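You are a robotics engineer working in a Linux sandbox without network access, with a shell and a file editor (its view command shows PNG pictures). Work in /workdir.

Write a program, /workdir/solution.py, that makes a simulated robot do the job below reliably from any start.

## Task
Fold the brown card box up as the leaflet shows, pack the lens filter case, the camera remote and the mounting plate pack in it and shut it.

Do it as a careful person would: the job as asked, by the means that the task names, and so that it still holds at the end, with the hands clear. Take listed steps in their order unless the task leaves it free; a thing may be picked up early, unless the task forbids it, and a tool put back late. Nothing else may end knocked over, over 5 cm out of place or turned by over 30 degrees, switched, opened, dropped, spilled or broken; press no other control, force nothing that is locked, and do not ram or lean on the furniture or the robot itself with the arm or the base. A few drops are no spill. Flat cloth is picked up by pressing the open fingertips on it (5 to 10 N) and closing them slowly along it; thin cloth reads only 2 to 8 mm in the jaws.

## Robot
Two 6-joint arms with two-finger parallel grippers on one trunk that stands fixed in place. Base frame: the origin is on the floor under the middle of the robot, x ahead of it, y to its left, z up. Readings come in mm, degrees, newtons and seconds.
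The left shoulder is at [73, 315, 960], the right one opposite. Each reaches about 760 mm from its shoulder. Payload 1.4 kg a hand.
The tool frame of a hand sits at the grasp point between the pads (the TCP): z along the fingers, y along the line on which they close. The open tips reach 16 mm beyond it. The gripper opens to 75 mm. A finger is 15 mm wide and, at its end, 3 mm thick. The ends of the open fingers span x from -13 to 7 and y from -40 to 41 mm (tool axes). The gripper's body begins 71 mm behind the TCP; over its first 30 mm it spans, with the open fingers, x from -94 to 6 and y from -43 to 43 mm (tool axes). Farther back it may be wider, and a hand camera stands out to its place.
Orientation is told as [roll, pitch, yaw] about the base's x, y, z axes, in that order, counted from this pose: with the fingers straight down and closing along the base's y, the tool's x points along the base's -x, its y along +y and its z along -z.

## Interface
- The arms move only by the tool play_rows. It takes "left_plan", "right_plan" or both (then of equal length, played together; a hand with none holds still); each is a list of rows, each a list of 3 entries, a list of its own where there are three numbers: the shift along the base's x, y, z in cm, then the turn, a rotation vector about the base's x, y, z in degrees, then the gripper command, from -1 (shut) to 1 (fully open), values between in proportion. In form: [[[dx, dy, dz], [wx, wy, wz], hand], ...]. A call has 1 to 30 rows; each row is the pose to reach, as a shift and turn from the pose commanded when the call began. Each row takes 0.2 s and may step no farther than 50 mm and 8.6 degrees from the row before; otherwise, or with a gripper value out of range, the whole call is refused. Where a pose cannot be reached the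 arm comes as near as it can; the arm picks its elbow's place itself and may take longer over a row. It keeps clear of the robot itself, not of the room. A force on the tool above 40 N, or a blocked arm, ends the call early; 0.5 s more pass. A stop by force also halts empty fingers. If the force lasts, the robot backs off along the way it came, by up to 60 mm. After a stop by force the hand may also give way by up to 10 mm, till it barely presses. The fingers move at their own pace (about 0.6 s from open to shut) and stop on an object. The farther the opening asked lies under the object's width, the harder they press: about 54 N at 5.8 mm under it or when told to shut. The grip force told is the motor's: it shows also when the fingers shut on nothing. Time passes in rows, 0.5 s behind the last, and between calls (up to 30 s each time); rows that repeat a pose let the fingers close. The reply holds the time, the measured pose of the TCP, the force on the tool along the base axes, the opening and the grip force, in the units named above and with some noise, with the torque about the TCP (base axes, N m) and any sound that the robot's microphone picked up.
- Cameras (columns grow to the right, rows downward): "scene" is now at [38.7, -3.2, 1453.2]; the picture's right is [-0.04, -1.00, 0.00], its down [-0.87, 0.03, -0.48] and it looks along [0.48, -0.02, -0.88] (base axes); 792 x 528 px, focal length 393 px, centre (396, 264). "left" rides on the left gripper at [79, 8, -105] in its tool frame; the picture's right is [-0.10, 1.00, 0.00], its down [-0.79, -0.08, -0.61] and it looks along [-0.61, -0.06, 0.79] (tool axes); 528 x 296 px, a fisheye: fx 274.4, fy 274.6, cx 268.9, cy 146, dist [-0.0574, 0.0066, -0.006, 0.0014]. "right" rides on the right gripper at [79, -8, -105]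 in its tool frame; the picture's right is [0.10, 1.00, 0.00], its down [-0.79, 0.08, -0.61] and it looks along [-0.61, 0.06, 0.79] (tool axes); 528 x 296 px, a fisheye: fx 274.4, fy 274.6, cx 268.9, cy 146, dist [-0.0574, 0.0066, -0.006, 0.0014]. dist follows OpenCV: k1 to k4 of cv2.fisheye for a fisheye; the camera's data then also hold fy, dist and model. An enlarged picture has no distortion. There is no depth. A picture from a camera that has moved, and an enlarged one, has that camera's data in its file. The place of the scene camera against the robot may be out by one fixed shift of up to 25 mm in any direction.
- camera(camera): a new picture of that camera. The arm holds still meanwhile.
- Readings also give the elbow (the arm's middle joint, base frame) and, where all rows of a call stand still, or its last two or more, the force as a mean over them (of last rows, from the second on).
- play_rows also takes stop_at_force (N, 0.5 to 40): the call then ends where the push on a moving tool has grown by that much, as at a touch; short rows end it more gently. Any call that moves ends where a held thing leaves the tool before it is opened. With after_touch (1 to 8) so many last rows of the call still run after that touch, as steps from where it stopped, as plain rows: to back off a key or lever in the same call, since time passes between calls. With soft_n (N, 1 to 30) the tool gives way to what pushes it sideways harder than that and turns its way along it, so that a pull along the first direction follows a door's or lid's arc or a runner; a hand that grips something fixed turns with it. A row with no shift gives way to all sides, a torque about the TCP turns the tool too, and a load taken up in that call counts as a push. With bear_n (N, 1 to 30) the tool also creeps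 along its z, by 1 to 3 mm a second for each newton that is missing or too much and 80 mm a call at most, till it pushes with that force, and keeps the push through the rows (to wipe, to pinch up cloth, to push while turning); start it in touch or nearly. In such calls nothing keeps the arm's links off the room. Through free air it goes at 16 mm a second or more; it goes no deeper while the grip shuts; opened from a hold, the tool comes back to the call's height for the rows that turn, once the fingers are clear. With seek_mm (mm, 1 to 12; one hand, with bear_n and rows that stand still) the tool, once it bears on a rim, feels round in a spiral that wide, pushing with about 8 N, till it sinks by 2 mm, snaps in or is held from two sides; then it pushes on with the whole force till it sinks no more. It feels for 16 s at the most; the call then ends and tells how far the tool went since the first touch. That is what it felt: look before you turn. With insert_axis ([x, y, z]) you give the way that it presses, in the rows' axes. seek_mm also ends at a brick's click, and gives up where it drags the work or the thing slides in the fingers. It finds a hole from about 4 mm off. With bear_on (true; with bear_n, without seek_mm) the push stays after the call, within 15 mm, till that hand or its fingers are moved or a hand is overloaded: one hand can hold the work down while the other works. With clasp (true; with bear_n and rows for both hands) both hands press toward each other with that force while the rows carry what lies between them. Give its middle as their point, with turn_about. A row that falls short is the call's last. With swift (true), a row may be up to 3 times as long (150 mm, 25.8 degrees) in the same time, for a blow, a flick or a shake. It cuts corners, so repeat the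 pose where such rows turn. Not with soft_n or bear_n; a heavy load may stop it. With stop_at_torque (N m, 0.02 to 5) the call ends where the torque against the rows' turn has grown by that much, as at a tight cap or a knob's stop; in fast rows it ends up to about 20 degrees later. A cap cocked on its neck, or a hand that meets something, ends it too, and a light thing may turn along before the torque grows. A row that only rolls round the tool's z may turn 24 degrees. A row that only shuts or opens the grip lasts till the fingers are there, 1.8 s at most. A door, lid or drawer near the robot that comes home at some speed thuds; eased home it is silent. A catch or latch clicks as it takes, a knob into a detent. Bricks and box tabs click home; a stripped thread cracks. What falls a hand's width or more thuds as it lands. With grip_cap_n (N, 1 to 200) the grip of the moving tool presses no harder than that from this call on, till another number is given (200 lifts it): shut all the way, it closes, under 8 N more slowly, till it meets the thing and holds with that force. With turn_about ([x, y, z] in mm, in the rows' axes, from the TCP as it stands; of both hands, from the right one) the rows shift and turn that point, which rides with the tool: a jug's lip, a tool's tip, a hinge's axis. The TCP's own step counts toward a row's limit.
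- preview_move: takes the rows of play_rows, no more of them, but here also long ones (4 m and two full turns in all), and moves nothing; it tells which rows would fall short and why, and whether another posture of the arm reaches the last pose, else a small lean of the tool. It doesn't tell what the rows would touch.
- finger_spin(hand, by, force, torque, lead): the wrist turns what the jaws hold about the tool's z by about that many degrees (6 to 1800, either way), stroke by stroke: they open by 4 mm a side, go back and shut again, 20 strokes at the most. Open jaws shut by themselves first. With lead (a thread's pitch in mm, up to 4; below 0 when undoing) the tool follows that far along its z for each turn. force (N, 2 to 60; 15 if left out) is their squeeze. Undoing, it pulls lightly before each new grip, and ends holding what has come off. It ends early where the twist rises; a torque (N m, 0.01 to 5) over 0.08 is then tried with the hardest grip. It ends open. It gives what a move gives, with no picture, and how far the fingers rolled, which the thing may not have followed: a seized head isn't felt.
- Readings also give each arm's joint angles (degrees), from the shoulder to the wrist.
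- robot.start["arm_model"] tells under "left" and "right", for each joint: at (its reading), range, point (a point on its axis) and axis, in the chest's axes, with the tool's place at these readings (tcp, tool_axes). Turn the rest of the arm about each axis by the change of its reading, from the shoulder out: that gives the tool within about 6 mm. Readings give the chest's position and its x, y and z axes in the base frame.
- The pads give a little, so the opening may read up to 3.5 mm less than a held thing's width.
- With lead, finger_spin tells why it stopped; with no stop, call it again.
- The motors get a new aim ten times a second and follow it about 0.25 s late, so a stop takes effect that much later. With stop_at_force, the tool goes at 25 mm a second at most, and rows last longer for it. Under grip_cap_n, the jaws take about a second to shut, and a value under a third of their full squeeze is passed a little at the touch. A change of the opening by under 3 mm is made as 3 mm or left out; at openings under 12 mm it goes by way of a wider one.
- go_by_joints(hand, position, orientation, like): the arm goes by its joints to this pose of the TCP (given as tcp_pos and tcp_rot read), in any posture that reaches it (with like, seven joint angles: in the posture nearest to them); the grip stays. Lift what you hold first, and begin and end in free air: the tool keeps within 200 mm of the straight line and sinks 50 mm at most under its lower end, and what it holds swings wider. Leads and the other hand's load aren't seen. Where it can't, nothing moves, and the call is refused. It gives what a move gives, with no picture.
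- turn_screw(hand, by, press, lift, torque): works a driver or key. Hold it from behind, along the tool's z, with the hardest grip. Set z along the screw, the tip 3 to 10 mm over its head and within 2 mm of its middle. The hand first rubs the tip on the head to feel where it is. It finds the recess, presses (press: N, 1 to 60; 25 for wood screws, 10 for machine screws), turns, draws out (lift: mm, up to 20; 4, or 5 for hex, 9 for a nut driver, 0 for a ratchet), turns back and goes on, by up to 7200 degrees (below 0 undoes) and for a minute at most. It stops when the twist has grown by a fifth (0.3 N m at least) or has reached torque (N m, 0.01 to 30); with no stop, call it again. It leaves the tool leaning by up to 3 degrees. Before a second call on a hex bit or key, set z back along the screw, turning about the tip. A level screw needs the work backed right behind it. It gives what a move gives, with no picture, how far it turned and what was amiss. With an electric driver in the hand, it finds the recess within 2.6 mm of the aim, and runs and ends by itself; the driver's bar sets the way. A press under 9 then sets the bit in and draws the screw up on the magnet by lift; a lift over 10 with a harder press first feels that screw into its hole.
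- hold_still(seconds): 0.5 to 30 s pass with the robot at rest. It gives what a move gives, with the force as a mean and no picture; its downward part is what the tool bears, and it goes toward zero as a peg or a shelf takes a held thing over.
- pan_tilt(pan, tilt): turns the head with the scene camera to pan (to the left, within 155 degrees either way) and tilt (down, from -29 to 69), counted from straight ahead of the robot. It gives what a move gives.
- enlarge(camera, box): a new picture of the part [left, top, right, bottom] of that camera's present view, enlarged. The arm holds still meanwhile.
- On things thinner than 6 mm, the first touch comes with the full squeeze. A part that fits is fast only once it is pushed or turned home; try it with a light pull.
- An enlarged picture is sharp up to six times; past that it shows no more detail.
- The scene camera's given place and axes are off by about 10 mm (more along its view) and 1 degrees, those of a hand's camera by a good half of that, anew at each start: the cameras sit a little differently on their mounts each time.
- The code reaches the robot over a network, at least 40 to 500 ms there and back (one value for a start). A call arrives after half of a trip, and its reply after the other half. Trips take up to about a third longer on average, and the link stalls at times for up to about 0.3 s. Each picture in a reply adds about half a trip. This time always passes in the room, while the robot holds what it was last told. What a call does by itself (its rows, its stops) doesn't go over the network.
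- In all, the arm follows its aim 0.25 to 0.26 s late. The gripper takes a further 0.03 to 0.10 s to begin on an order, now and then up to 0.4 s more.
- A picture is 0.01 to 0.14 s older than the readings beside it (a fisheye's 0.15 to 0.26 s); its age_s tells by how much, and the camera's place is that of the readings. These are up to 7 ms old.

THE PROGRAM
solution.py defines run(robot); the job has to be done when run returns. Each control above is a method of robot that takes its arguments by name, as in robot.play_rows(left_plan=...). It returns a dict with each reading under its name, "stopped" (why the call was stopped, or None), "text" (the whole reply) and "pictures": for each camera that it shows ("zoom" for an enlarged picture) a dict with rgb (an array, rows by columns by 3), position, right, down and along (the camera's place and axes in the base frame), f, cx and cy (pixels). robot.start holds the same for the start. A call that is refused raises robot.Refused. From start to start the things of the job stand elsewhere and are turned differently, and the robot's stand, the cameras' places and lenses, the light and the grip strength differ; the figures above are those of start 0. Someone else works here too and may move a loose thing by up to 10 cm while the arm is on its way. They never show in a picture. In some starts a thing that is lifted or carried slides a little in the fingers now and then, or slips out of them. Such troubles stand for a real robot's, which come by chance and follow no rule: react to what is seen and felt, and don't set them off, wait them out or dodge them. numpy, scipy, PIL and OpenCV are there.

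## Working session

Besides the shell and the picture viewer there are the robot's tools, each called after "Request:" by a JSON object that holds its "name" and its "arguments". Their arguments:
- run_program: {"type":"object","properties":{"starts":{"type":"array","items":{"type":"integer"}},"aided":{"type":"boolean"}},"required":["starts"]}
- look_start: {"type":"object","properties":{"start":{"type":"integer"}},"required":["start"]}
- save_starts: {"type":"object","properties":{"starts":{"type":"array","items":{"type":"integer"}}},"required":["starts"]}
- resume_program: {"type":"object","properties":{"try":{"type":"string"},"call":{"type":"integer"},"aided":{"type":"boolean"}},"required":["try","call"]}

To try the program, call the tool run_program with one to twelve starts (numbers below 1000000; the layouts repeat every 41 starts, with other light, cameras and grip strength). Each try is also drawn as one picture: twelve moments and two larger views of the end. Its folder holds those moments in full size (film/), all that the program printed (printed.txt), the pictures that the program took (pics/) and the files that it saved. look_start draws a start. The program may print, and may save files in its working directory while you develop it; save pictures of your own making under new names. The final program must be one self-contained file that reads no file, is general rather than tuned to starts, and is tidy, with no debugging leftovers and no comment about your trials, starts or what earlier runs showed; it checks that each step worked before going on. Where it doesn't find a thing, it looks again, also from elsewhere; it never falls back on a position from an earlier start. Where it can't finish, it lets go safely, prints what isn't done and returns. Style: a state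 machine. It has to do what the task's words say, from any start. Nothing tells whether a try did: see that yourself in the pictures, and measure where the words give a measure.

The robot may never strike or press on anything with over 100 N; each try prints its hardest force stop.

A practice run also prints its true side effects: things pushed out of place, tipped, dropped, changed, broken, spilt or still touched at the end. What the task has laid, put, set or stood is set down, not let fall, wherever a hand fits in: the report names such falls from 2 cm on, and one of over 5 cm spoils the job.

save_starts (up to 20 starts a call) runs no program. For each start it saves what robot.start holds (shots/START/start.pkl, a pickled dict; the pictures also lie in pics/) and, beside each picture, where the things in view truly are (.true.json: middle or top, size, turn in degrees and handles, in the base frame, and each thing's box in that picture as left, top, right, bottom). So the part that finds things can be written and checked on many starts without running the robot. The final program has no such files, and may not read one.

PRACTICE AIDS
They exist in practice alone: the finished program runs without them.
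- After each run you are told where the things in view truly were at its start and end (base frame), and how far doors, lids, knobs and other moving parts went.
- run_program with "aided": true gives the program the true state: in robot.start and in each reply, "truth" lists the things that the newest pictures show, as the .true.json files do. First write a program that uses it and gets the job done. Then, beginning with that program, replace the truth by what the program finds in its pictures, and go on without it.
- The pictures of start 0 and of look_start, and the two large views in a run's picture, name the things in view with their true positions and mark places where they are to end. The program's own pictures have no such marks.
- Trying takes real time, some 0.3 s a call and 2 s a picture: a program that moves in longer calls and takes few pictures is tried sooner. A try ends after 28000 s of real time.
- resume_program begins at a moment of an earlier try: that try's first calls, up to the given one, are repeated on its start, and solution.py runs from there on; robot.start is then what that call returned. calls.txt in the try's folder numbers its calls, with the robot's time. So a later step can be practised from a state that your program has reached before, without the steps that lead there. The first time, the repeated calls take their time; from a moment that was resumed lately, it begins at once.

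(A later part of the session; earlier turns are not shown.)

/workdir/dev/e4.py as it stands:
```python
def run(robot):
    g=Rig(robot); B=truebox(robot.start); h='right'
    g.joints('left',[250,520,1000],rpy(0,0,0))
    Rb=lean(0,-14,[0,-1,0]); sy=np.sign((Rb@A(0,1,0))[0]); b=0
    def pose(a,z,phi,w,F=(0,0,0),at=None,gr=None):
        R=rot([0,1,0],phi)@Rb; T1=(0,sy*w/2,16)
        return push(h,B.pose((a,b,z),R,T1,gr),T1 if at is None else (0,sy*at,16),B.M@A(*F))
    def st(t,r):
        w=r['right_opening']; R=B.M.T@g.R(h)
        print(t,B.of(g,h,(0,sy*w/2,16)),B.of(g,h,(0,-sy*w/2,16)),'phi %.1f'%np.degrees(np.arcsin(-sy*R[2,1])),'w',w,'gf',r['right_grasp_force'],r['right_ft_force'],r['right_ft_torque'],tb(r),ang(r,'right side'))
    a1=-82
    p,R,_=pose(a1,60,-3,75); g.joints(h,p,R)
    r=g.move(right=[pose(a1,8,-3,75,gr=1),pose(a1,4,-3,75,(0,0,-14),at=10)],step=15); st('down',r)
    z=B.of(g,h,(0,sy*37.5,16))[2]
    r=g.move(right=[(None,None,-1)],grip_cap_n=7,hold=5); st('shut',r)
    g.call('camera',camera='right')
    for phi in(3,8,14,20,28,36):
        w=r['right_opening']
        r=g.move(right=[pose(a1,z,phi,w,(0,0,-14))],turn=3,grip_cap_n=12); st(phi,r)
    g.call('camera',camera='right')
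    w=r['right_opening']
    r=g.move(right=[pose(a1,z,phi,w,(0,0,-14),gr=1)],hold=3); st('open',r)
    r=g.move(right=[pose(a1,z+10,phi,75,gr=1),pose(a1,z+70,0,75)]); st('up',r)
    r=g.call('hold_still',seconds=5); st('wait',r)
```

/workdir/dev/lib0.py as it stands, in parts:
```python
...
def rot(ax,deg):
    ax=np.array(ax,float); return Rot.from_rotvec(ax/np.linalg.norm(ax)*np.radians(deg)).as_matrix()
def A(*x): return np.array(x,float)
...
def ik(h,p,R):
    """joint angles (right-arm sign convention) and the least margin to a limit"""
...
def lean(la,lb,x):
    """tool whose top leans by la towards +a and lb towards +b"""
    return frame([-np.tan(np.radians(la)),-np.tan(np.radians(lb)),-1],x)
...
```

Request:
{"name": "run_program", "arguments": {"starts": [36], "aided": true}}

```text
start 36: the program ran to its end; ended at 27 s after 15 calls; force stops 1, the hardest at 40 N; side effects: gear box right side is still touched; picture: runs/015_start36/film.png
truly, at the start (base frame, mm): brown card box middle [486.0, 35.0, 741.0], turned -176.0 degrees; lens filter case middle [496.0, 339.0, 748.0], turned 142.0 degrees; brown card box inside top [486.0, 33.0, 743.0], turned -176.0 degrees; camera remote middle [614.0, 335.0, 748.0], turned 13.0 degrees; mounting plate pack middle [561.0, -392.0, 748.0], turned 38.0 degrees; brown card box right back ear middle [373.0, -90.0, 741.0], turned to 0.0 degrees (shut 90.0, open 0.0); brown card box right side middle [365.0, 27.0, 741.0], turned to -0.0 degrees (shut 90.0, open 0.0); brown card box right lid wing middle [392.0, -213.0, 741.0], turned to 0.0 degrees (shut 90.0, open 0.0); brown card box back wall middle [494.0, -86.0, 741.0], turned to -0.0 degrees (shut 90.0, open 0.0); brown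 card box right front ear middle [358.0, 145.0, 741.0], turned to -0.0 degrees (shut 90.0, open 0.0); brown card box lid middle [502.0, -202.0, 741.0], turned to 0.0 degrees (shut 90.0, open 0.0); brown card box front wall middle [479.0, 156.0, 741.0], turned to -0.0 degrees (shut 90.0, open 0.0); brown card box lid flap middle [509.0, -313.0, 741.0], turned to 0.0 degrees (shut 90.0, open 0.0); brown card box wall top middle [476.0, 189.0, 741.0], turned to -0.0 degrees (shut 90.0, open 0.0); brown card box inner wall middle [474.0, 221.0, 741.0], turned to -0.0 degrees (shut 90.0, open 0.0); brown card box left back ear middle [615.0, -75.0, 741.0], turned to 0.0 degrees (shut 90.0, open 0.0)
truly, at the end (base frame, mm): brown card box middle [497.0, 37.0, 742.0], turned -176.0 degrees; lens filter case middle [496.0, 339.0, 748.0], turned 142.0 degrees; brown card box inside top [497.0, 35.0, 743.0], turned -176.0 degrees; camera remote middle [614.0, 335.0, 748.0], turned 13.0 degrees; mounting plate pack middle [561.0, -392.0, 748.0], turned 38.0 degrees; brown card box right side middle [376.0, 28.0, 741.0], turned to 0.0 degrees (shut 90.0, open 0.0); brown card box right back ear middle [385.0, -89.0, 742.0], turned to 0.6 degrees (shut 90.0, open 0.0); brown card box right front ear middle [368.0, 145.0, 742.0], turned to 0.7 degrees (shut 90.0, open 0.0); brown card box back wall middle [506.0, -84.0, 742.0], turned to 0.1 degrees (shut 90.0, open 0.0); brown card box front wall middle [488.0, 158.0, 742.0], turned to 0.5 degrees (shut 90.0, open 0.0); brown card box wall top middle [486.0, 191.0, 742.0], turned to -0.1 degrees (shut 90.0, open 0.0); brown card box right lid wing middle [405.0, -212.0, 742.0], turned to 0.1 degrees (shut 90.0, open 0.0);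 brown card box inner wall middle [484.0, 223.0, 742.0], turned to -0.1 degrees (shut 90.0, open 0.0); brown card box left side middle [618.0, 46.0, 742.0], turned to 0.0 degrees (shut 90.0, open 0.0); brown card box lid middle [515.0, -200.0, 742.0], turned to -0.1 degrees (shut 90.0, open 0.0); brown card box left back ear middle [627.0, -72.0, 742.0], turned to 0.1 degrees (shut 90.0, open 0.0)
truly, parts that move: brown card box right back ear turns from 90 (shut) to 0 (open) degrees: 0 at the start, 0 to 0.6 on the way, 0.6 at the end; brown card box right side turns from 90 (shut) to 0 (open) degrees: -0 at the start, -0 to 11.2 on the way, 0 at the end; brown card box right lid wing turns from 90 (shut) to 0 (open) degrees: 0 at the start, 0 to 0.1 on the way, 0.1 at the end; brown card box back wall turns from 90 (shut) to 0 (open) degrees: -0 at the start, -0 to 0.1 on the way, 0.1 at the end; brown card box right front ear turns from 90 (shut) to 0 (open) degrees: -0 at the start, -0 to 0.7 on the way, 0.7 at the end; brown card box lid turns from 90 (shut) to 0 (open) degrees: 0 at the start, -0.1 to 0 on the way, -0.1 at the end; brown card box front wall turns from 90 (shut) to 0 (open) degrees: -0 at the start, -0 to 0.5 on the way, 0.5 at the end; brown card box lid flap turns from 90 (shut) to 0 (open) degrees: 0 at the start, 0 to 0 on the way, 0 at the end
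down [-84.9  -2.6   4.6] [-159.6   -2.5    1.8] phi -2.1 w 74.8 gf 0.0 [0.3, -1.5, 14.2] [-0.13, 0.48, 0.01] ([486.0, 35.0, 741.0], -176.0, 0) -0.0
shut [-103.5   -3.8    1.7] [-155.3   -3.6    1.4] phi -0.4 w 51.8 gf 5.4 [-0.2, 0.7, 16.3] [-0.05, 0.03, 0.02] ([484.0, 35.0, 741.0], -176.0, 0) -0.0
3 [-104.8   -4.2    3.1] [-153.7   -4.2    8.6] phi 6.4 w 49.2 gf 9.0 [-5.2, -0.9, 15.3] [-0.07, -0.61, -0.02] ([484.0, 35.0, 741.0], -176.0, 0) 6.2
8 [-104.    -4.4    4.3] [-152.2   -4.4   14. ] phi 11.4 w 49.2 gf 8.8 [-4.7, -1.1, 14.1] [-0.04, -0.64, 0.12] ([484.0, 35.0, 741.0], -176.0, 0) 11.2
14 [-106.6   -4.4    4.2] [-132.4   -4.3   11.9] phi 16.6 w 26.9 gf 0.0 [-3.7, -2.2, 14.1] [-0.05, -0.2, 0.04] ([482.0, 35.0, 741.0], -176.0, 0) 0.0
20 [-107.9   -4.3    5.1] [-107.9   -4.3    5.1] phi 22.4 w 0.0 gf 45.5 [-3.3, -1.0, 12.9] [-0.15, 0.02, 0.04] ([480.0, 36.0, 741.0], -176.0, 0) 0.0
  ! 10 stopped in row 3 (right hand): the force on the tool passed its limit at 40 N (the readings are from after the stop); the commanded pose is now the measured one
28 [-105.7    1.5   10.5] [-105.7    1.5   10.5] phi 26.7 w 0.0 gf 0.1 [1.8, 3.2, 1.8] [0.0, -0.01, -0.04] ([487.0, 40.0, 741.0], -176.0, 0) 0.0
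  ! 11 right hand out of reach, approached as far as the arm can: row 3 (row 3: joint 4 at its end (1 is at the shoulder); short by 9.0 mm and 2.0 degrees)
36 [-107.8   -6.3    7.6] [-107.8   -6.3    7.6] phi 27.6 w 0.0 gf 0.0 [-1.8, 1.5, 11.2] [-0.01, -0.05, -0.04] ([486.0, 36.0, 741.0], -176.0, 0) 0.0
  ! 13 right hand out of reach, approached as far as the arm can: row 2 (row 2: joint 4 at its end (1 is at the shoulder); short by 10.0 mm and 2.0 degrees)
open [-93.6  -5.6   4.4] [-155.6   -4.1   43.7] phi 32.3 w 73.4 gf 0.1 [-4.0, 1.7, 25.9] [0.23, -1.03, -0.06] ([497.0, 37.0, 742.0], -176.0, 0) 0.0
  ! 14 right hand out of reach, approached as far as the arm can: row 1 (row 1: joint 4 at its end (1 is at the shoulder); short by 9.0 mm and 3.0 degrees)
up [-97.2  -7.5   3.9] [-159.7  -10.9   43.5] phi 32.3 w 74.1 gf 0.1 [-0.4, 4.9, 21.9] [0.28, -0.67, 0.12] ([497.0, 37.0, 742.0], -176.0, 0) 0.0
wait [-96.9  -7.3   4.2] [-159.3  -10.7   43.6] phi 32.2 w 73.8 gf 0.0 [-0.8, 4.9, 22.3] [0.28, -0.77, 0.11] ([497.0, 37.0, 742.0], -176.0, 0) 0.0
```

```bash
cd /workdir; cat > /tmp/t.py <<'E'
exec(open('dev/lib0.py').read())
for x in (260,320,400,480,530):
  for y in (-100,35):
    for lb in(-15,-30,-45):
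        Rb=lean(0,lb,[0,-1,0]); sy=np.sign((Rb@A(0,1,0))[0]); o=[]
        for phi in(-60,-45,-30,-15,0,15,30,45,60):
            R=rot([0,1,0],phi)@Rb; p=A(x,y,743)-R@A(0,0,16); o.append(int(ik('right',p,R)[1]))
        print(x,y,lb,o)
E
python3 /tmp/t.py
sed -i 's/Rb=lean(0,-14/Rb=lean(0,-30/; s/pose(a1,4,-3,75,(0,0,-14),at=10)/pose(a1,4,-3,75,(0,0,-22),at=25)/; s/grip_cap_n=7/grip_cap_n=6/; s/(0,0,-14))\],turn=3,grip_cap_n=12/(0,0,-22))],turn=3,grip_cap_n=15/; s/for phi in(3,8,14,20,28,36)/for phi in(3,8,14,20,26,32,38)/; s/; st(phi,r)/; st(phi,r)\n        if r["right_opening"]<40: break/' dev/e4.py; cat dev/lib0.py dev/e4.py > solution.py
```

```text
260 -100 -15 [14, 14, 18, 27, 39, 52, 39, 20, -1]
260 -100 -30 [-28, 2, 6, 16, 28, 42, 48, 30, 7]
260 -100 -45 [-62, -37, 0, 8, 20, 34, 36, 32, 17]
260 35 -15 [34, 47, 51, 57, 66, 51, 34, 12, -23]
260 35 -30 [19, 31, 35, 41, 51, 58, 46, 36, 9]
260 35 -45 [-9, 10, 24, 29, 37, 47, 37, 28, 19]
320 -100 -15 [8, 18, 26, 37, 51, 49, 28, 5, -24]
320 -100 -30 [-23, 9, 16, 27, 41, 54, 38, 15, -9]
320 -100 -45 [-43, -11, 11, 21, 35, 41, 36, 25, 1]
320 35 -15 [41, 50, 56, 65, 59, 41, 19, -13, -57]
320 35 -30 [17, 36, 41, 50, 62, 56, 42, 17, -18]
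320 35 -45 [-5, 15, 32, 39, 49, 46, 36, 28, 17]
400 -100 -15 [11, 30, 40, 54, 58, 35, 9, -23, -68]
400 -100 -30 [-6, 23, 32, 45, 54, 45, 20, -14, -46]
400 -100 -45 [-15, 14, 29, 41, 45, 41, 30, 2, -30]
400 35 -15 [41, 58, 67, 69, 48, 22, -28, -78, -125]
400 35 -30 [20, 44, 54, 66, 65, 45, 13, -39, -89]
400 35 -45 [4, 26, 46, 55, 52, 43, 35, 7, -43]
480 -100 -15 [22, 45, 54, 54, 45, 14, -42, -97, -144]
480 -100 -30 [10, 39, 49, 50, 49, 27, -20, -75, -123]
480 -100 -45 [5, 32, 45, 47, 44, 36, 0, -51, -98]
480 35 -15 [45, 62, 66, 58, 12, -42, -97, -148, -195]
480 35 -30 [28, 52, 62, 65, 51, -3, -59, -113, -162]
480 35 -45 [17, 38, 60, 57, 49, 34, -19, -72, -122]
530 -100 -15 [29, 48, 51, 52, 32, -30, -90, -145, -191]
530 -100 -30 [20, 44, 47, 48, 44, -8, -69, -124, -172]
530 -100 -45 [16, 41, 43, 45, 44, 10, -48, -101, -147]
530 35 -15 [49, 59, 63, 26, -28, -85, -141, -193, -239]
530 35 -30 [35, 54, 59, 62, 8, -49, -106, -160, -209]
530 35 -45 [25, 46, 57, 55, 40, -13, -68, -121, -170]
```

Request:
{"name": "run_program", "arguments": {"starts": [36], "aided": true}}

```text
start 36: the program ran to its end; ended at 30 s after 16 calls; force stops 1, the hardest at 40 N; side effects: none; picture: runs/016_start36/film.png
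truly, at the start (base frame, mm): brown card box middle [486.0, 35.0, 741.0], turned -176.0 degrees; lens filter case middle [496.0, 339.0, 748.0], turned 142.0 degrees; brown card box inside top [486.0, 33.0, 743.0], turned -176.0 degrees; camera remote middle [614.0, 335.0, 748.0], turned 13.0 degrees; mounting plate pack middle [561.0, -392.0, 748.0], turned 38.0 degrees; brown card box right back ear middle [373.0, -90.0, 741.0], turned to 0.0 degrees (shut 90.0, open 0.0); brown card box right side middle [365.0, 27.0, 741.0], turned to -0.0 degrees (shut 90.0, open 0.0); brown card box right lid wing middle [392.0, -213.0, 741.0], turned to 0.0 degrees (shut 90.0, open 0.0); brown card box back wall middle [494.0, -86.0, 741.0], turned to -0.0 degrees (shut 90.0, open 0.0); brown card box right front ear middle [358.0, 145.0, 741.0], turned to -0.0 degrees (shut 90.0, open 0.0); brown card box lid middle [502.0, -202.0, 741.0], turned to 0.0 degrees (shut 90.0, open 0.0); brown card box front wall middle [479.0, 156.0, 741.0], turned to -0.0 degrees (shut 90.0, open 0.0); brown card box lid flap middle [509.0, -313.0, 741.0], turned to 0.0 degrees (shut 90.0, open 0.0); brown card box wall top middle [476.0, 189.0, 741.0], turned to -0.0 degrees (shut 90.0, open 0.0); brown card box inner wall middle [474.0, 221.0, 741.0], turned to -0.0 degrees (shut 90.0, open 0.0); brown card box left back ear middle [615.0, -75.0, 741.0], turned to 0.0 degrees (shut 90.0, open 0.0)
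truly, at the end (base frame, mm): brown card box middle [509.0, 43.0, 741.0], turned -179.0 degrees; lens filter case middle [496.0, 339.0, 748.0], turned 142.0 degrees; brown card box inside top [509.0, 41.0, 743.0], turned -179.0 degrees; camera remote middle [614.0, 335.0, 748.0], turned 13.0 degrees; mounting plate pack middle [561.0, -392.0, 748.0], turned 38.0 degrees; brown card box right side middle [388.0, 41.0, 747.0], turned to 10.9 degrees (shut 90.0, open 0.0); brown card box right back ear middle [390.0, -77.0, 747.0], turned to 0.3 degrees (shut 90.0, open 0.0); brown card box right front ear middle [386.0, 158.0, 747.0], turned to -0.0 degrees (shut 90.0, open 0.0); brown card box back wall middle [511.0, -78.0, 742.0], turned to 0.0 degrees (shut 90.0, open 0.0); brown card box front wall middle [506.0, 164.0, 742.0], turned to 0.1 degrees (shut 90.0, open 0.0); brown card box right lid wing middle [403.0, -200.0, 742.0], turned to 0.1 degrees (shut 90.0, open 0.0); brown card box wall top middle [506.0, 197.0, 742.0], turned to -0.1 degrees (shut 90.0, open 0.0); brown card box lid middle [513.0, -194.0, 742.0], turned to -0.0 degrees (shut 90.0, open 0.0); brown card box inner wall middle [505.0, 229.0, 742.0], turned to -0.1 degrees (shut 90.0, open 0.0); brown card box left side middle [630.0, 45.0, 742.0], turned to 0.0 degrees (shut 90.0, open 0.0); brown card box left back ear middle [632.0, -72.0, 742.0], turned to 0.2 degrees (shut 90.0, open 0.0)
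truly, parts that move: brown card box right back ear turns from 90 (shut) to 0 (open) degrees: 0 at the start, 0 to 0.3 on the way, 0.3 at the end; brown card box right side turns from 90 (shut) to 0 (open) degrees: -0 at the start, -0 to 34.5 on the way, 10.9 at the end; brown card box right lid wing turns from 90 (shut) to 0 (open) degrees: 0 at the start, 0 to 0.1 on the way, 0.1 at the end; brown card box back wall turns from 90 (shut) to 0 (open) degrees: -0 at the start, -0 to 0.1 on the way, 0 at the end; brown card box right front ear turns from 90 (shut) to 0 (open) degrees: -0 at the start, -0 to -0 on the way, -0 at the end; brown card box lid turns from 90 (shut) to 0 (open) degrees: 0 at the start, -0.1 to 0 on the way, -0 at the end; brown card box front wall turns from 90 (shut) to 0 (open) degrees: -0 at the start, -0 to 0.3 on the way, 0.1 at the end; brown card box lid flap turns from 90 (shut) to 0 (open) degrees: 0 at the start, 0 to 0 on the way, 0 at the end
down [-88.7 -10.    1.7] [-163.1   -6.7    1.5] phi -0.1 w 74.5 gf 0.0 [4.4, -0.2, 22.1] [0.06, 0.77, 0.05] ([486.0, 35.0, 741.0], -176.0, 0) -0.0
shut [-101.5   -8.9    0.7] [-160.6   -7.2    0.8] phi 0.1 w 59.1 gf 4.3 [1.0, 0.3, 23.5] [0.0, 0.19, -0.01] ([483.0, 35.0, 741.0], -176.0, 0) 0.1
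3 [-99.4 -11.   -0.3] [-157.4   -9.2    6. ] phi 6.2 w 58.4 gf 13.2 [-4.3, 0.1, 25.8] [0.02, -0.93, -0.21] ([483.0, 35.0, 741.0], -176.0, 0) 5.9
8 [-97.4  -9.7   2.5] [-154.5   -8.    13.2] phi 10.7 w 58.2 gf 12.6 [-3.4, -1.7, 26.3] [-0.01, -0.97, -0.18] ([483.0, 35.0, 741.0], -176.0, 0) 10.8
14 [-94.4  -8.4   4.4] [-150.3   -6.7   20.4] phi 16.0 w 58.2 gf 11.7 [-3.9, 0.2, 25.5] [-0.11, -0.93, -0.21] ([483.0, 36.0, 741.0], -176.0, 0) 16.8
20 [-94.   -8.1   5.1] [-147.7   -6.5   26.2] phi 21.4 w 57.7 gf 9.6 [-3.6, -0.4, 23.8] [-0.03, -0.85, -0.05] ([483.0, 36.0, 741.0], -176.0, 0) 22.5
26 [-93.9  -8.    5.7] [-143.8   -6.5   31.8] phi 27.6 w 56.4 gf 9.4 [-2.0, -0.9, 23.2] [-0.03, -0.65, 0.0] ([483.0, 36.0, 741.0], -176.0, 0) 28.6
32 [-94.4  -7.6   6.3] [-139.9   -6.2   36.7] phi 33.8 w 54.7 gf 9.1 [-3.8, -0.3, 24.3] [-0.02, -0.64, 0.04] ([483.0, 36.0, 741.0], -176.0, 0) 34.5
  ! 12 stopped in row 2 (right hand): the force on the tool passed its limit at 40 N (the readings are from after the stop); the commanded pose is now the measured one
38 [-100.7   -4.6   13.6] [-138.3   -2.8   44.2] phi 39.1 w 48.5 gf 0.1 [3.1, 2.0, -0.1] [-0.06, -0.01, -0.01] ([480.0, 36.0, 741.0], -177.0, 0) 10.9
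open [-67.6   4.1   7.1] [-128.7    4.4   48.1] phi 33.9 w 73.6 gf 0.0 [-4.0, -1.2, 20.2] [0.14, -0.84, -0.04] ([509.0, 44.0, 741.0], -179.0, 0) 10.9
up [-76.3  -1.3  66.6] [-151.2   -2.3   64.6] phi -1.6 w 75.0 gf 0.1 [1.5, 1.1, 0.2] [-0.03, 0.06, 0.04] ([509.0, 43.0, 741.0], -179.0, 0) 10.9
wait [-76.8  -1.3  66.3] [-151.8   -2.3   64.3] phi -1.5 w 75.0 gf 0.1 [1.4, 0.6, -0.2] [-0.03, 0.02, -0.01] ([509.0, 43.0, 741.0], -179.0, 0) 10.9
```

```bash
cd /workdir && ls && cat dev/lib0.py && cat dev/e4.py
```

```text
dev
pics
runs
shots
solution.py
start0
tools
view
import numpy as np, cv2, pickle
from scipy.spatial.transform import Rotation as Rot, Slerp
np.set_printoptions(precision=1,suppress=True,linewidth=200)
R0=np.diag([-1.,1,-1])
def rpy(r,p,y): return Rot.from_euler('xyz',[r,p,y],degrees=True).as_matrix()@R0
def torpy(R): return Rot.from_matrix(R@R0).as_euler('xyz',degrees=True)
def rot(ax,deg):
    ax=np.array(ax,float); return Rot.from_rotvec(ax/np.linalg.norm(ax)*np.radians(deg)).as_matrix()
def A(*x): return np.array(x,float)
class Rig:
    def __init__(s,robot):
        s.r=robot; s.last=robot.start; s.n=0
        s.cmd={h:[s.pos(h),s.R(h),s.last[h+'_opening']/37.5-1] for h in('left','right')}
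        for h in s.cmd: s.cmd[h][2]=float(np.clip(s.cmd[h][2],-1,1))
    def pos(s,h): return np.array(s.last[h+'_tcp_pos'],float)
    def R(s,h): return rpy(*s.last[h+'_tcp_rot'])
    def F(s,h): return np.array(s.last[h+'_ft_force'],float)
    def call(s,name,**k):
        r=getattr(s.r,name)(**k); s.n+=1
        if 'left_tcp_pos' in r: s.last=r
        for l in r['text'].split('\n'):
            if not l.startswith(('clock','left_','right_','chest','head pan','taken','stops so far')) and 'joints allow' not in l and 'times; it has' not in l: print('  !',s.n,l[:260])
        return r
    def joints(s,h,p,R,**k):
        r=s.call('go_by_joints',hand=h,position=[float(x) for x in p],orientation=[float(x) for x in torpy(R)],**k)
        s.cmd[h][0]=np.array(p,float); s.cmd[h][1]=R
    def move(s,step=30,turn=7,hold=0,**k):
        W={h:k.pop(h) for h in('left','right') if h in k}
        n=max(len(w) for w in W.values())
        cur={h:list(s.cmd[h]) for h in W}; rows={h:[] for h in W}
        for i in range(n):
            nx={}
            m=1
            for h,w in W.items():
                t=list(w[min(i,len(w)-1)])+[None]*2
                t=[cur[h][j] if t[j] is None else t[j] for j in range(3)]; t[0]=np.array(t[0],float); nx[h]=t
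                m=max(m,int(np.ceil(np.linalg.norm(t[0]-cur[h][0])/step-1e-6)),int(np.ceil(np.degrees(Rot.from_matrix(t[1]@cur[h][1].T).magnitude())/turn-1e-6)))
            for h in W:
                rv=Rot.from_matrix(nx[h][1]@cur[h][1].T).as_rotvec()
                for j in range(1,m+1):
                    f=j/m; rows[h].append([cur[h][0]+(nx[h][0]-cur[h][0])*f,Rot.from_rotvec(rv*f).as_matrix()@cur[h][1],nx[h][2]])
                cur[h]=nx[h]
        for h in W: rows[h]+=[rows[h][-1]]*hold
        N=len(rows[h])
        for a in range(0,N,30):
            kw={}
            for h in W:
                p0,Rc,_=s.cmd[h]
                kw[h+'_plan']=[[((p-p0)/10).tolist(),np.degrees(Rot.from_matrix(R@Rc.T).as_rotvec()).tolist(),float(g)] for p,R,g in rows[h][a:a+30]]
            r=s.call('play_rows',**kw,**k)
            if r['stopped'] or 'out of reach' in r['text']:
                for h in W: s.cmd[h]=[s.pos(h),s.R(h),rows[h][a][2]]
                return r
            for h in W: s.cmd[h]=list(rows[h][a:a+30][-1])
        return r
    def show(s,h,tag=''):
        print(s.n,tag,h,'cmd',s.cmd[h][0],'pos',s.pos(h),'d',s.pos(h)-s.cmd[h][0],'rot',A(*s.last[h+'_tcp_rot']),'F',s.F(h),'op',s.last[h+'_opening'])
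    def zoom(s,P,w):
        if not hasattr(s,'scene'): s.scene=s.call('camera',camera='scene')['pictures']['scene']
        p=s.scene; d=np.array(P)-p['position']; z=d@p['along']
        u,v=p['cx']+p['f']*d@p['right']/z,p['cy']+p['f']*d@p['down']/z
        hw=w/2*p['f']/z
        return s.call('enlarge',camera='scene',box=[int(u-hw),int(v-hw*2/3),int(u+hw),int(v+hw*2/3)])
def angles(r):
    return ' '.join(''.join(w[0] for w in t['name'][15:].split())+'=%.0f'%t['now'] for t in sorted(r.get('truth',[]),key=lambda t:t['name']) if 'now' in t and abs(t['now'])>.5)
def unit(v): v=np.array(v,float); return v/np.linalg.norm(v)
def frame(z,x):
    z=unit(z); x=unit(np.array(x,float)-z*(z@x)); return np.stack([x,np.cross(z,x),z],1)
def ik(h,p,R):
    """joint angles (right-arm sign convention) and the least margin to a limit"""
    W=np.array(p)-166.3*R[:,2]-44*R[:,0]-A(60,300 if h=='left' else -300,960)
    j1=np.arctan2(W[1],W[0]); Q=rot([0,0,1],-np.degrees(j1))@R
    z=Q[:,2]; j5=np.arcsin(np.clip(z[1],-1,1)); pitch=np.arctan2(-z[2],z[0])
    u=A(np.cos(pitch),0,-np.sin(pitch)); x0=A(-np.sin(pitch),0,-np.cos(pitch))
    j6=np.arctan2(Q[:,0]@np.cross(z,x0),Q[:,0]@x0)
    r=np.hypot(W[0],W[1])-20-74*u[0]; zz=W[2]-74*u[2]; D=np.hypot(r,zz); L1,L2=264,np.hypot(245,60)
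    reach=L1+L2-D; D=min(D,L1+L2-1e-6)
    up=np.arctan2(zz,r)+np.arccos((L1**2+D*D-L2**2)/(2*L1*D)); fo=np.arctan2(zz,r)-np.arccos((L2**2+D*D-L1**2)/(2*L2*D))-np.arctan2(60,245)
    j2=90-np.degrees(up); j3=90-np.degrees(fo)-j2; j4=np.degrees(pitch+fo)
    q=A(np.degrees(j1),j2,j3,j4,np.degrees(j5),np.degrees(j6))
    return q,min(reach,88-abs(q[3]),88-abs(q[4]),118-abs(q[5]),175-j3)
TZ=740.
class Box:
    def __init__(s,c,yaw): s.c=A(c[0],c[1],TZ); s.M=rot([0,0,1],yaw)
    def P(s,a,b,z): return s.c+s.M@A(a,b,z)
    def pose(s,pt,R,tp,g=None):
        R=s.M@R; return (s.P(*pt)-R@A(*tp),R,g)
    def of(s,g,h,tp): return s.M.T@(g.pos(h)+g.R(h)@A(*tp)-s.c)
def truebox(r):
    t=[t for t in r['truth'] if t['name']=='brown card box'][0]
    return Box(t['centre'],t['yaw']+180)
def lean(la,lb,x):
    """tool whose top leans by la towards +a and lb towards +b"""
    return frame([-np.tan(np.radians(la)),-np.tan(np.radians(lb)),-1],x)
def tb(r):
    t=[t for t in r['truth'] if t['name']=='brown card box']
    return (t[0]['centre'],t[0]['yaw'],t[0]['tilt']) if t else None
def sind(x): return np.sin(np.radians(x))
def cosd(x): return np.cos(np.radians(x))
KP=A(80,80,80,10,10,10)
def chain(h,q):
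    """joint points, joint axes, TCP, tool axes"""
    o=A(60,300 if h=='left' else -300,960); P=[];X=[]
    M=rot([0,0,1],q[0]); P.append(o);X.append(A(0,0,1))
    p=o+M@A(20,0,0); y=M[:,1]; P.append(p);X.append(y)
    M=M@rot([0,1,0],q[1]); p=p+M@A(0,0,264); P.append(p);X.append(y)
    M=M@rot([0,1,0],q[2]-90); p=p+M@A(245,0,60); P.append(p);X.append(y)
    M=M@rot([0,1,0],q[3]); p=p+M@A(74,0,0); P.append(p);X.append(M[:,2])
    M=M@rot([0,0,1],q[4]); P.append(p);X.append(M[:,0])
    M=M@rot([1,0,0],q[5]); R=M@np.array([[0,0,1.],[0,1,0],[-1,0,0]])
    return np.array(P),np.array(X),p+R@A(44,0,166.3),R
def push(h,pose,tp,F):
    """the pose to command so that the tool point tp, held at the pose, pushes with F"""
    p,R=pose[:2]; q=ik(h,p,R)[0]; P,X,_,_=chain(h,q)
    tau=np.cross(X,p+R@A(*tp)-P)@A(*F)/1000
    _,_,p,R=chain(h,q+np.degrees(tau/KP))
    return (p,R)+tuple(pose[2:])
def force(g,h,tp):
    """force that the joint springs put on the tool point"""
    qc=ik(h,*g.cmd[h][:2])[0]; q=ik(h,g.pos(h),g.R(h))[0]; P,X,p,R=chain(h,q)
    J=np.cross(X,p+R@A(*tp)-P)/1000; w=1/A(.5,.7,.6,.12,.1,.05)
    return np.linalg.lstsq(J*w[:,None],np.radians(qc-q)*KP*w,rcond=None)[0]
def ang(r,n): return ([t['now'] for t in r['truth'] if t['name']=='brown card box '+n]+[None])[0]
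def cmdopen(w): return float(np.clip(w/37.5-1,-1,1))
def run(robot):
    g=Rig(robot); B=truebox(robot.start); h='right'
    g.joints('left',[250,520,1000],rpy(0,0,0))
    Rb=lean(0,-30,[0,-1,0]); sy=np.sign((Rb@A(0,1,0))[0]); b=0
    def pose(a,z,phi,w,F=(0,0,0),at=None,gr=None):
        R=rot([0,1,0],phi)@Rb; T1=(0,sy*w/2,16)
        return push(h,B.pose((a,b,z),R,T1,gr),T1 if at is None else (0,sy*at,16),B.M@A(*F))
    def st(t,r):
        w=r['right_opening']; R=B.M.T@g.R(h)
        print(t,B.of(g,h,(0,sy*w/2,16)),B.of(g,h,(0,-sy*w/2,16)),'phi %.1f'%np.degrees(np.arcsin(-sy*R[2,1])),'w',w,'gf',r['right_grasp_force'],r['right_ft_force'],r['right_ft_torque'],tb(r),ang(r,'right side'))
    a1=-82
    p,R,_=pose(a1,60,-3,75); g.joints(h,p,R)
    r=g.move(right=[pose(a1,8,-3,75,gr=1),pose(a1,4,-3,75,(0,0,-22),at=25)],step=15); st('down',r)
    z=B.of(g,h,(0,sy*37.5,16))[2]
    r=g.move(right=[(None,None,-1)],grip_cap_n=6,hold=5); st('shut',r)
    g.call('camera',camera='right')
    for phi in(3,8,14,20,26,32,38):
        w=r['right_opening']
        r=g.move(right=[pose(a1,z,phi,w,(0,0,-22))],turn=3,grip_cap_n=15); st(phi,r)
        if r["right_opening"]<40: break
    g.call('camera',camera='right')
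    w=r['right_opening']
    r=g.move(right=[pose(a1,z,phi,w,(0,0,-14),gr=1)],hold=3); st('open',r)
    r=g.move(right=[pose(a1,z+10,phi,75,gr=1),pose(a1,z+70,0,75)]); st('up',r)
    r=g.call('hold_still',seconds=5); st('wait',r)
```

View /workdir/start0/pics/000_scene.png

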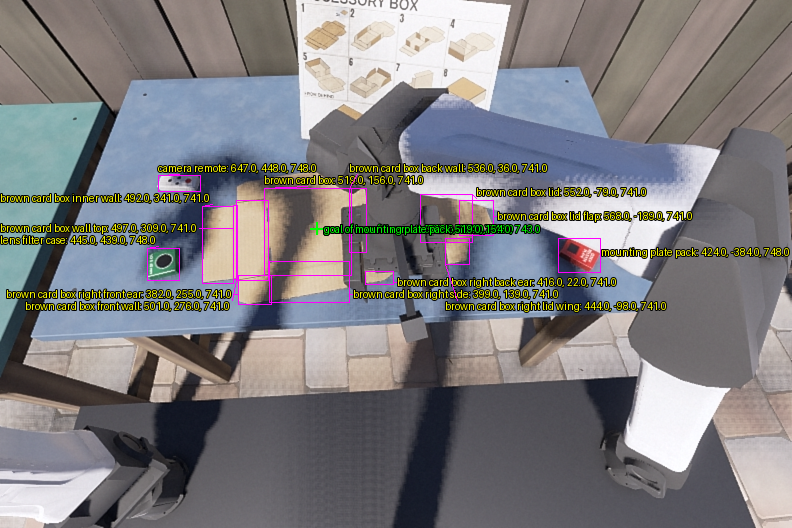

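View /workdir/view/rect.png

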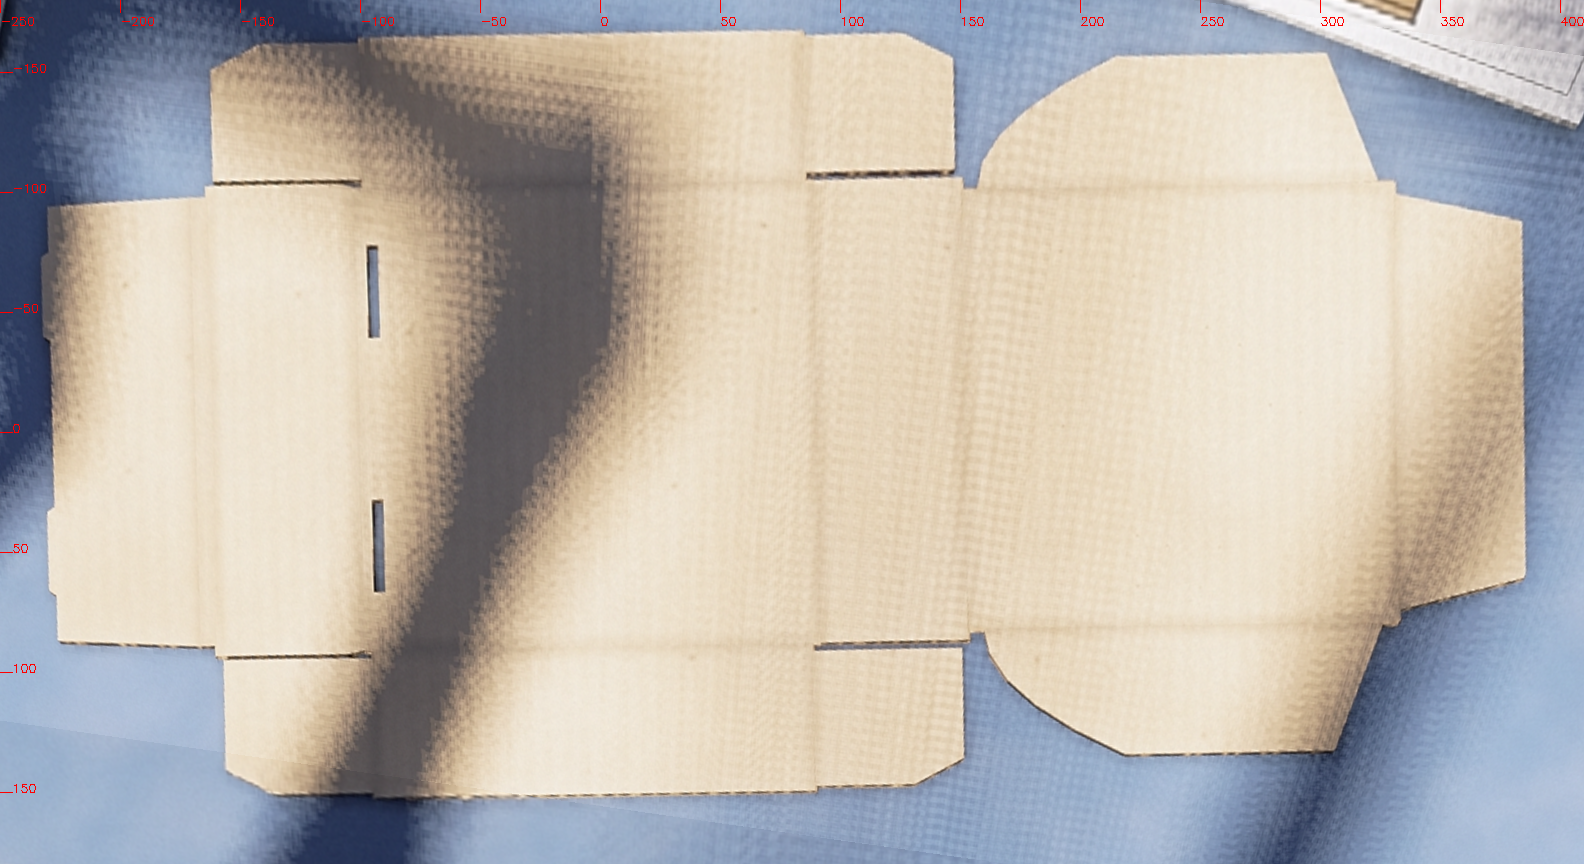

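```bash
cd /workdir && ls runs runs/001*/pics runs/002*/pics view tools dev; cat runs/016_start36/printed.txt; cat tools/mont.py; cat tools/rect.py
```

```text
dev:
e1.py
e2.py
e2b.py
e3.py
e4.py
lib0.py

runs:
002_start1
004_start0
005_start24
006_start24
007_start24
008_start23
009_start36
010_start6
011_start36
012_start36
013_start36
014_start36
015_start36
016_start36

runs/002_start1/pics:
000_left.json
000_left.png
000_right.json
000_right.png
000_scene.json
000_scene.png

tools:
geom.py
km.py
mont.py
rect.py
summ.py

view:
a.png
leaf.png
mont0.png
mont1.png
rect.png
down [-88.7 -10.    1.7] [-163.1   -6.7    1.5] phi -0.1 w 74.5 gf 0.0 [4.4, -0.2, 22.1] [0.06, 0.77, 0.05] ([486.0, 35.0, 741.0], -176.0, 0) -0.0
shut [-101.5   -8.9    0.7] [-160.6   -7.2    0.8] phi 0.1 w 59.1 gf 4.3 [1.0, 0.3, 23.5] [0.0, 0.19, -0.01] ([483.0, 35.0, 741.0], -176.0, 0) 0.1
3 [-99.4 -11.   -0.3] [-157.4   -9.2    6. ] phi 6.2 w 58.4 gf 13.2 [-4.3, 0.1, 25.8] [0.02, -0.93, -0.21] ([483.0, 35.0, 741.0], -176.0, 0) 5.9
8 [-97.4  -9.7   2.5] [-154.5   -8.    13.2] phi 10.7 w 58.2 gf 12.6 [-3.4, -1.7, 26.3] [-0.01, -0.97, -0.18] ([483.0, 35.0, 741.0], -176.0, 0) 10.8
14 [-94.4  -8.4   4.4] [-150.3   -6.7   20.4] phi 16.0 w 58.2 gf 11.7 [-3.9, 0.2, 25.5] [-0.11, -0.93, -0.21] ([483.0, 36.0, 741.0], -176.0, 0) 16.8
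20 [-94.   -8.1   5.1] [-147.7   -6.5   26.2] phi 21.4 w 57.7 gf 9.6 [-3.6, -0.4, 23.8] [-0.03, -0.85, -0.05] ([483.0, 36.0, 741.0], -176.0, 0) 22.5
26 [-93.9  -8.    5.7] [-143.8   -6.5   31.8] phi 27.6 w 56.4 gf 9.4 [-2.0, -0.9, 23.2] [-0.03, -0.65, 0.0] ([483.0, 36.0, 741.0], -176.0, 0) 28.6
32 [-94.4  -7.6   6.3] [-139.9   -6.2   36.7] phi 33.8 w 54.7 gf 9.1 [-3.8, -0.3, 24.3] [-0.02, -0.64, 0.04] ([483.0, 36.0, 741.0], -176.0, 0) 34.5
  ! 12 stopped in row 2 (right hand): the force on the tool passed its limit at 40 N (the readings are from after the stop); the commanded pose is now the measured one
38 [-100.7   -4.6   13.6] [-138.3   -2.8   44.2] phi 39.1 w 48.5 gf 0.1 [3.1, 2.0, -0.1] [-0.06, -0.01, -0.01] ([480.0, 36.0, 741.0], -177.0, 0) 10.9
open [-67.6   4.1   7.1] [-128.7    4.4   48.1] phi 33.9 w 73.6 gf 0.0 [-4.0, -1.2, 20.2] [0.14, -0.84, -0.04] ([509.0, 44.0, 741.0], -179.0, 0) 10.9
up [-76.3  -1.3  66.6] [-151.2   -2.3   64.6] phi -1.6 w 75.0 gf 0.1 [1.5, 1.1, 0.2] [-0.03, 0.06, 0.04] ([509.0, 43.0, 741.0], -179.0, 0) 10.9
wait [-76.8  -1.3  66.3] [-151.8   -2.3   64.3] phi -1.5 w 75.0 gf 0.1 [1.4, 0.6, -0.2] [-0.03, 0.02, -0.01] ([509.0, 43.0, 741.0], -179.0, 0) 10.9
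import cv2,numpy as np,glob,sys,os
# usage: mont.py rundir pattern cols width [indices]
d=sys.argv[1]
if d=='last': d=sorted(glob.glob('runs/*'))[-1]
elif not os.path.isdir(d): d=sorted(glob.glob(f'runs/{d}*'))[-1]
fs=sorted(glob.glob(f'{d}/{sys.argv[2]}'),key=lambda f:os.path.basename(f))
cols=int(sys.argv[3]);w=int(sys.argv[4])
if len(sys.argv)>5: fs=eval('fs[%s]'%sys.argv[5]) if ':' in sys.argv[5] else [fs[int(i)] for i in sys.argv[5].split(',')]
ims=[]
for f in fs:
    im=cv2.imread(f)
    if not ims: h=int(w*im.shape[0]/im.shape[1])
    im=cv2.resize(im,(w,h),interpolation=cv2.INTER_AREA);cv2.putText(im,os.path.basename(f)[:-4],(4,16),0,.5,(0,0,255),2);ims.append(im)
while len(ims)%cols: ims.append(ims[0]*0)
cv2.imwrite('view/a.png',np.vstack([np.hstack(ims[i:i+cols]) for i in range(0,len(ims),cols)]));print(d,len(fs))
import json,numpy as np,cv2,sys
def load(f):
    p=json.load(open(f+'.json'));p={k:(np.array(v) if isinstance(v,list) else v) for k,v in p.items()};p['bgr']=cv2.imread(f+'.png');return p
def proj(p,P):
    d=P-p['position'];z=d@p['along']
    return np.stack([p['cx']+p['f']*(d@p['right'])/z,p['cy']+p['f']*(d@p['down'])/z],-1)
if __name__=='__main__':
    a=np.radians(-171.85);c=np.array([519,156,743.])
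    ex=np.array([np.cos(a),np.sin(a),0]);ey=np.array([-np.sin(a),np.cos(a),0])
    S=2.4
    Y,X=np.meshgrid(np.arange(-250,410,1/S),np.arange(-180,180,1/S))
    P=c+X[...,None]*ex+Y[...,None]*ey
    out=None
    for i in ('009','010','011'):
        p=load(f'runs/004_start0/pics/{i}_zoom');uv=proj(p,P).astype(np.float32)
        im=cv2.remap(p['bgr'],uv[...,0],uv[...,1],cv2.INTER_CUBIC)
        out=im if out is None else np.where(((uv[...,0]>2)&(uv[...,0]<788)&(uv[...,1]>2)&(uv[...,1]<525))[...,None],im,out)
    for y in range(-250,410,50): cv2.line(out,(int((y+250)*S),0),(int((y+250)*S),12),(0,0,255));cv2.putText(out,str(y),(int((y+250)*S),25),0,.4,(0,0,255))
    for x in range(-150,180,50): cv2.line(out,(0,int((x+180)*S)),(12,int((x+180)*S)),(0,0,255));cv2.putText(out,str(x),(12,int((x+180)*S)),0,.4,(0,0,255))
    cv2.imwrite('view/rect.png',out)ls: cannot access 'runs/001*/pics': No such file or directory
```

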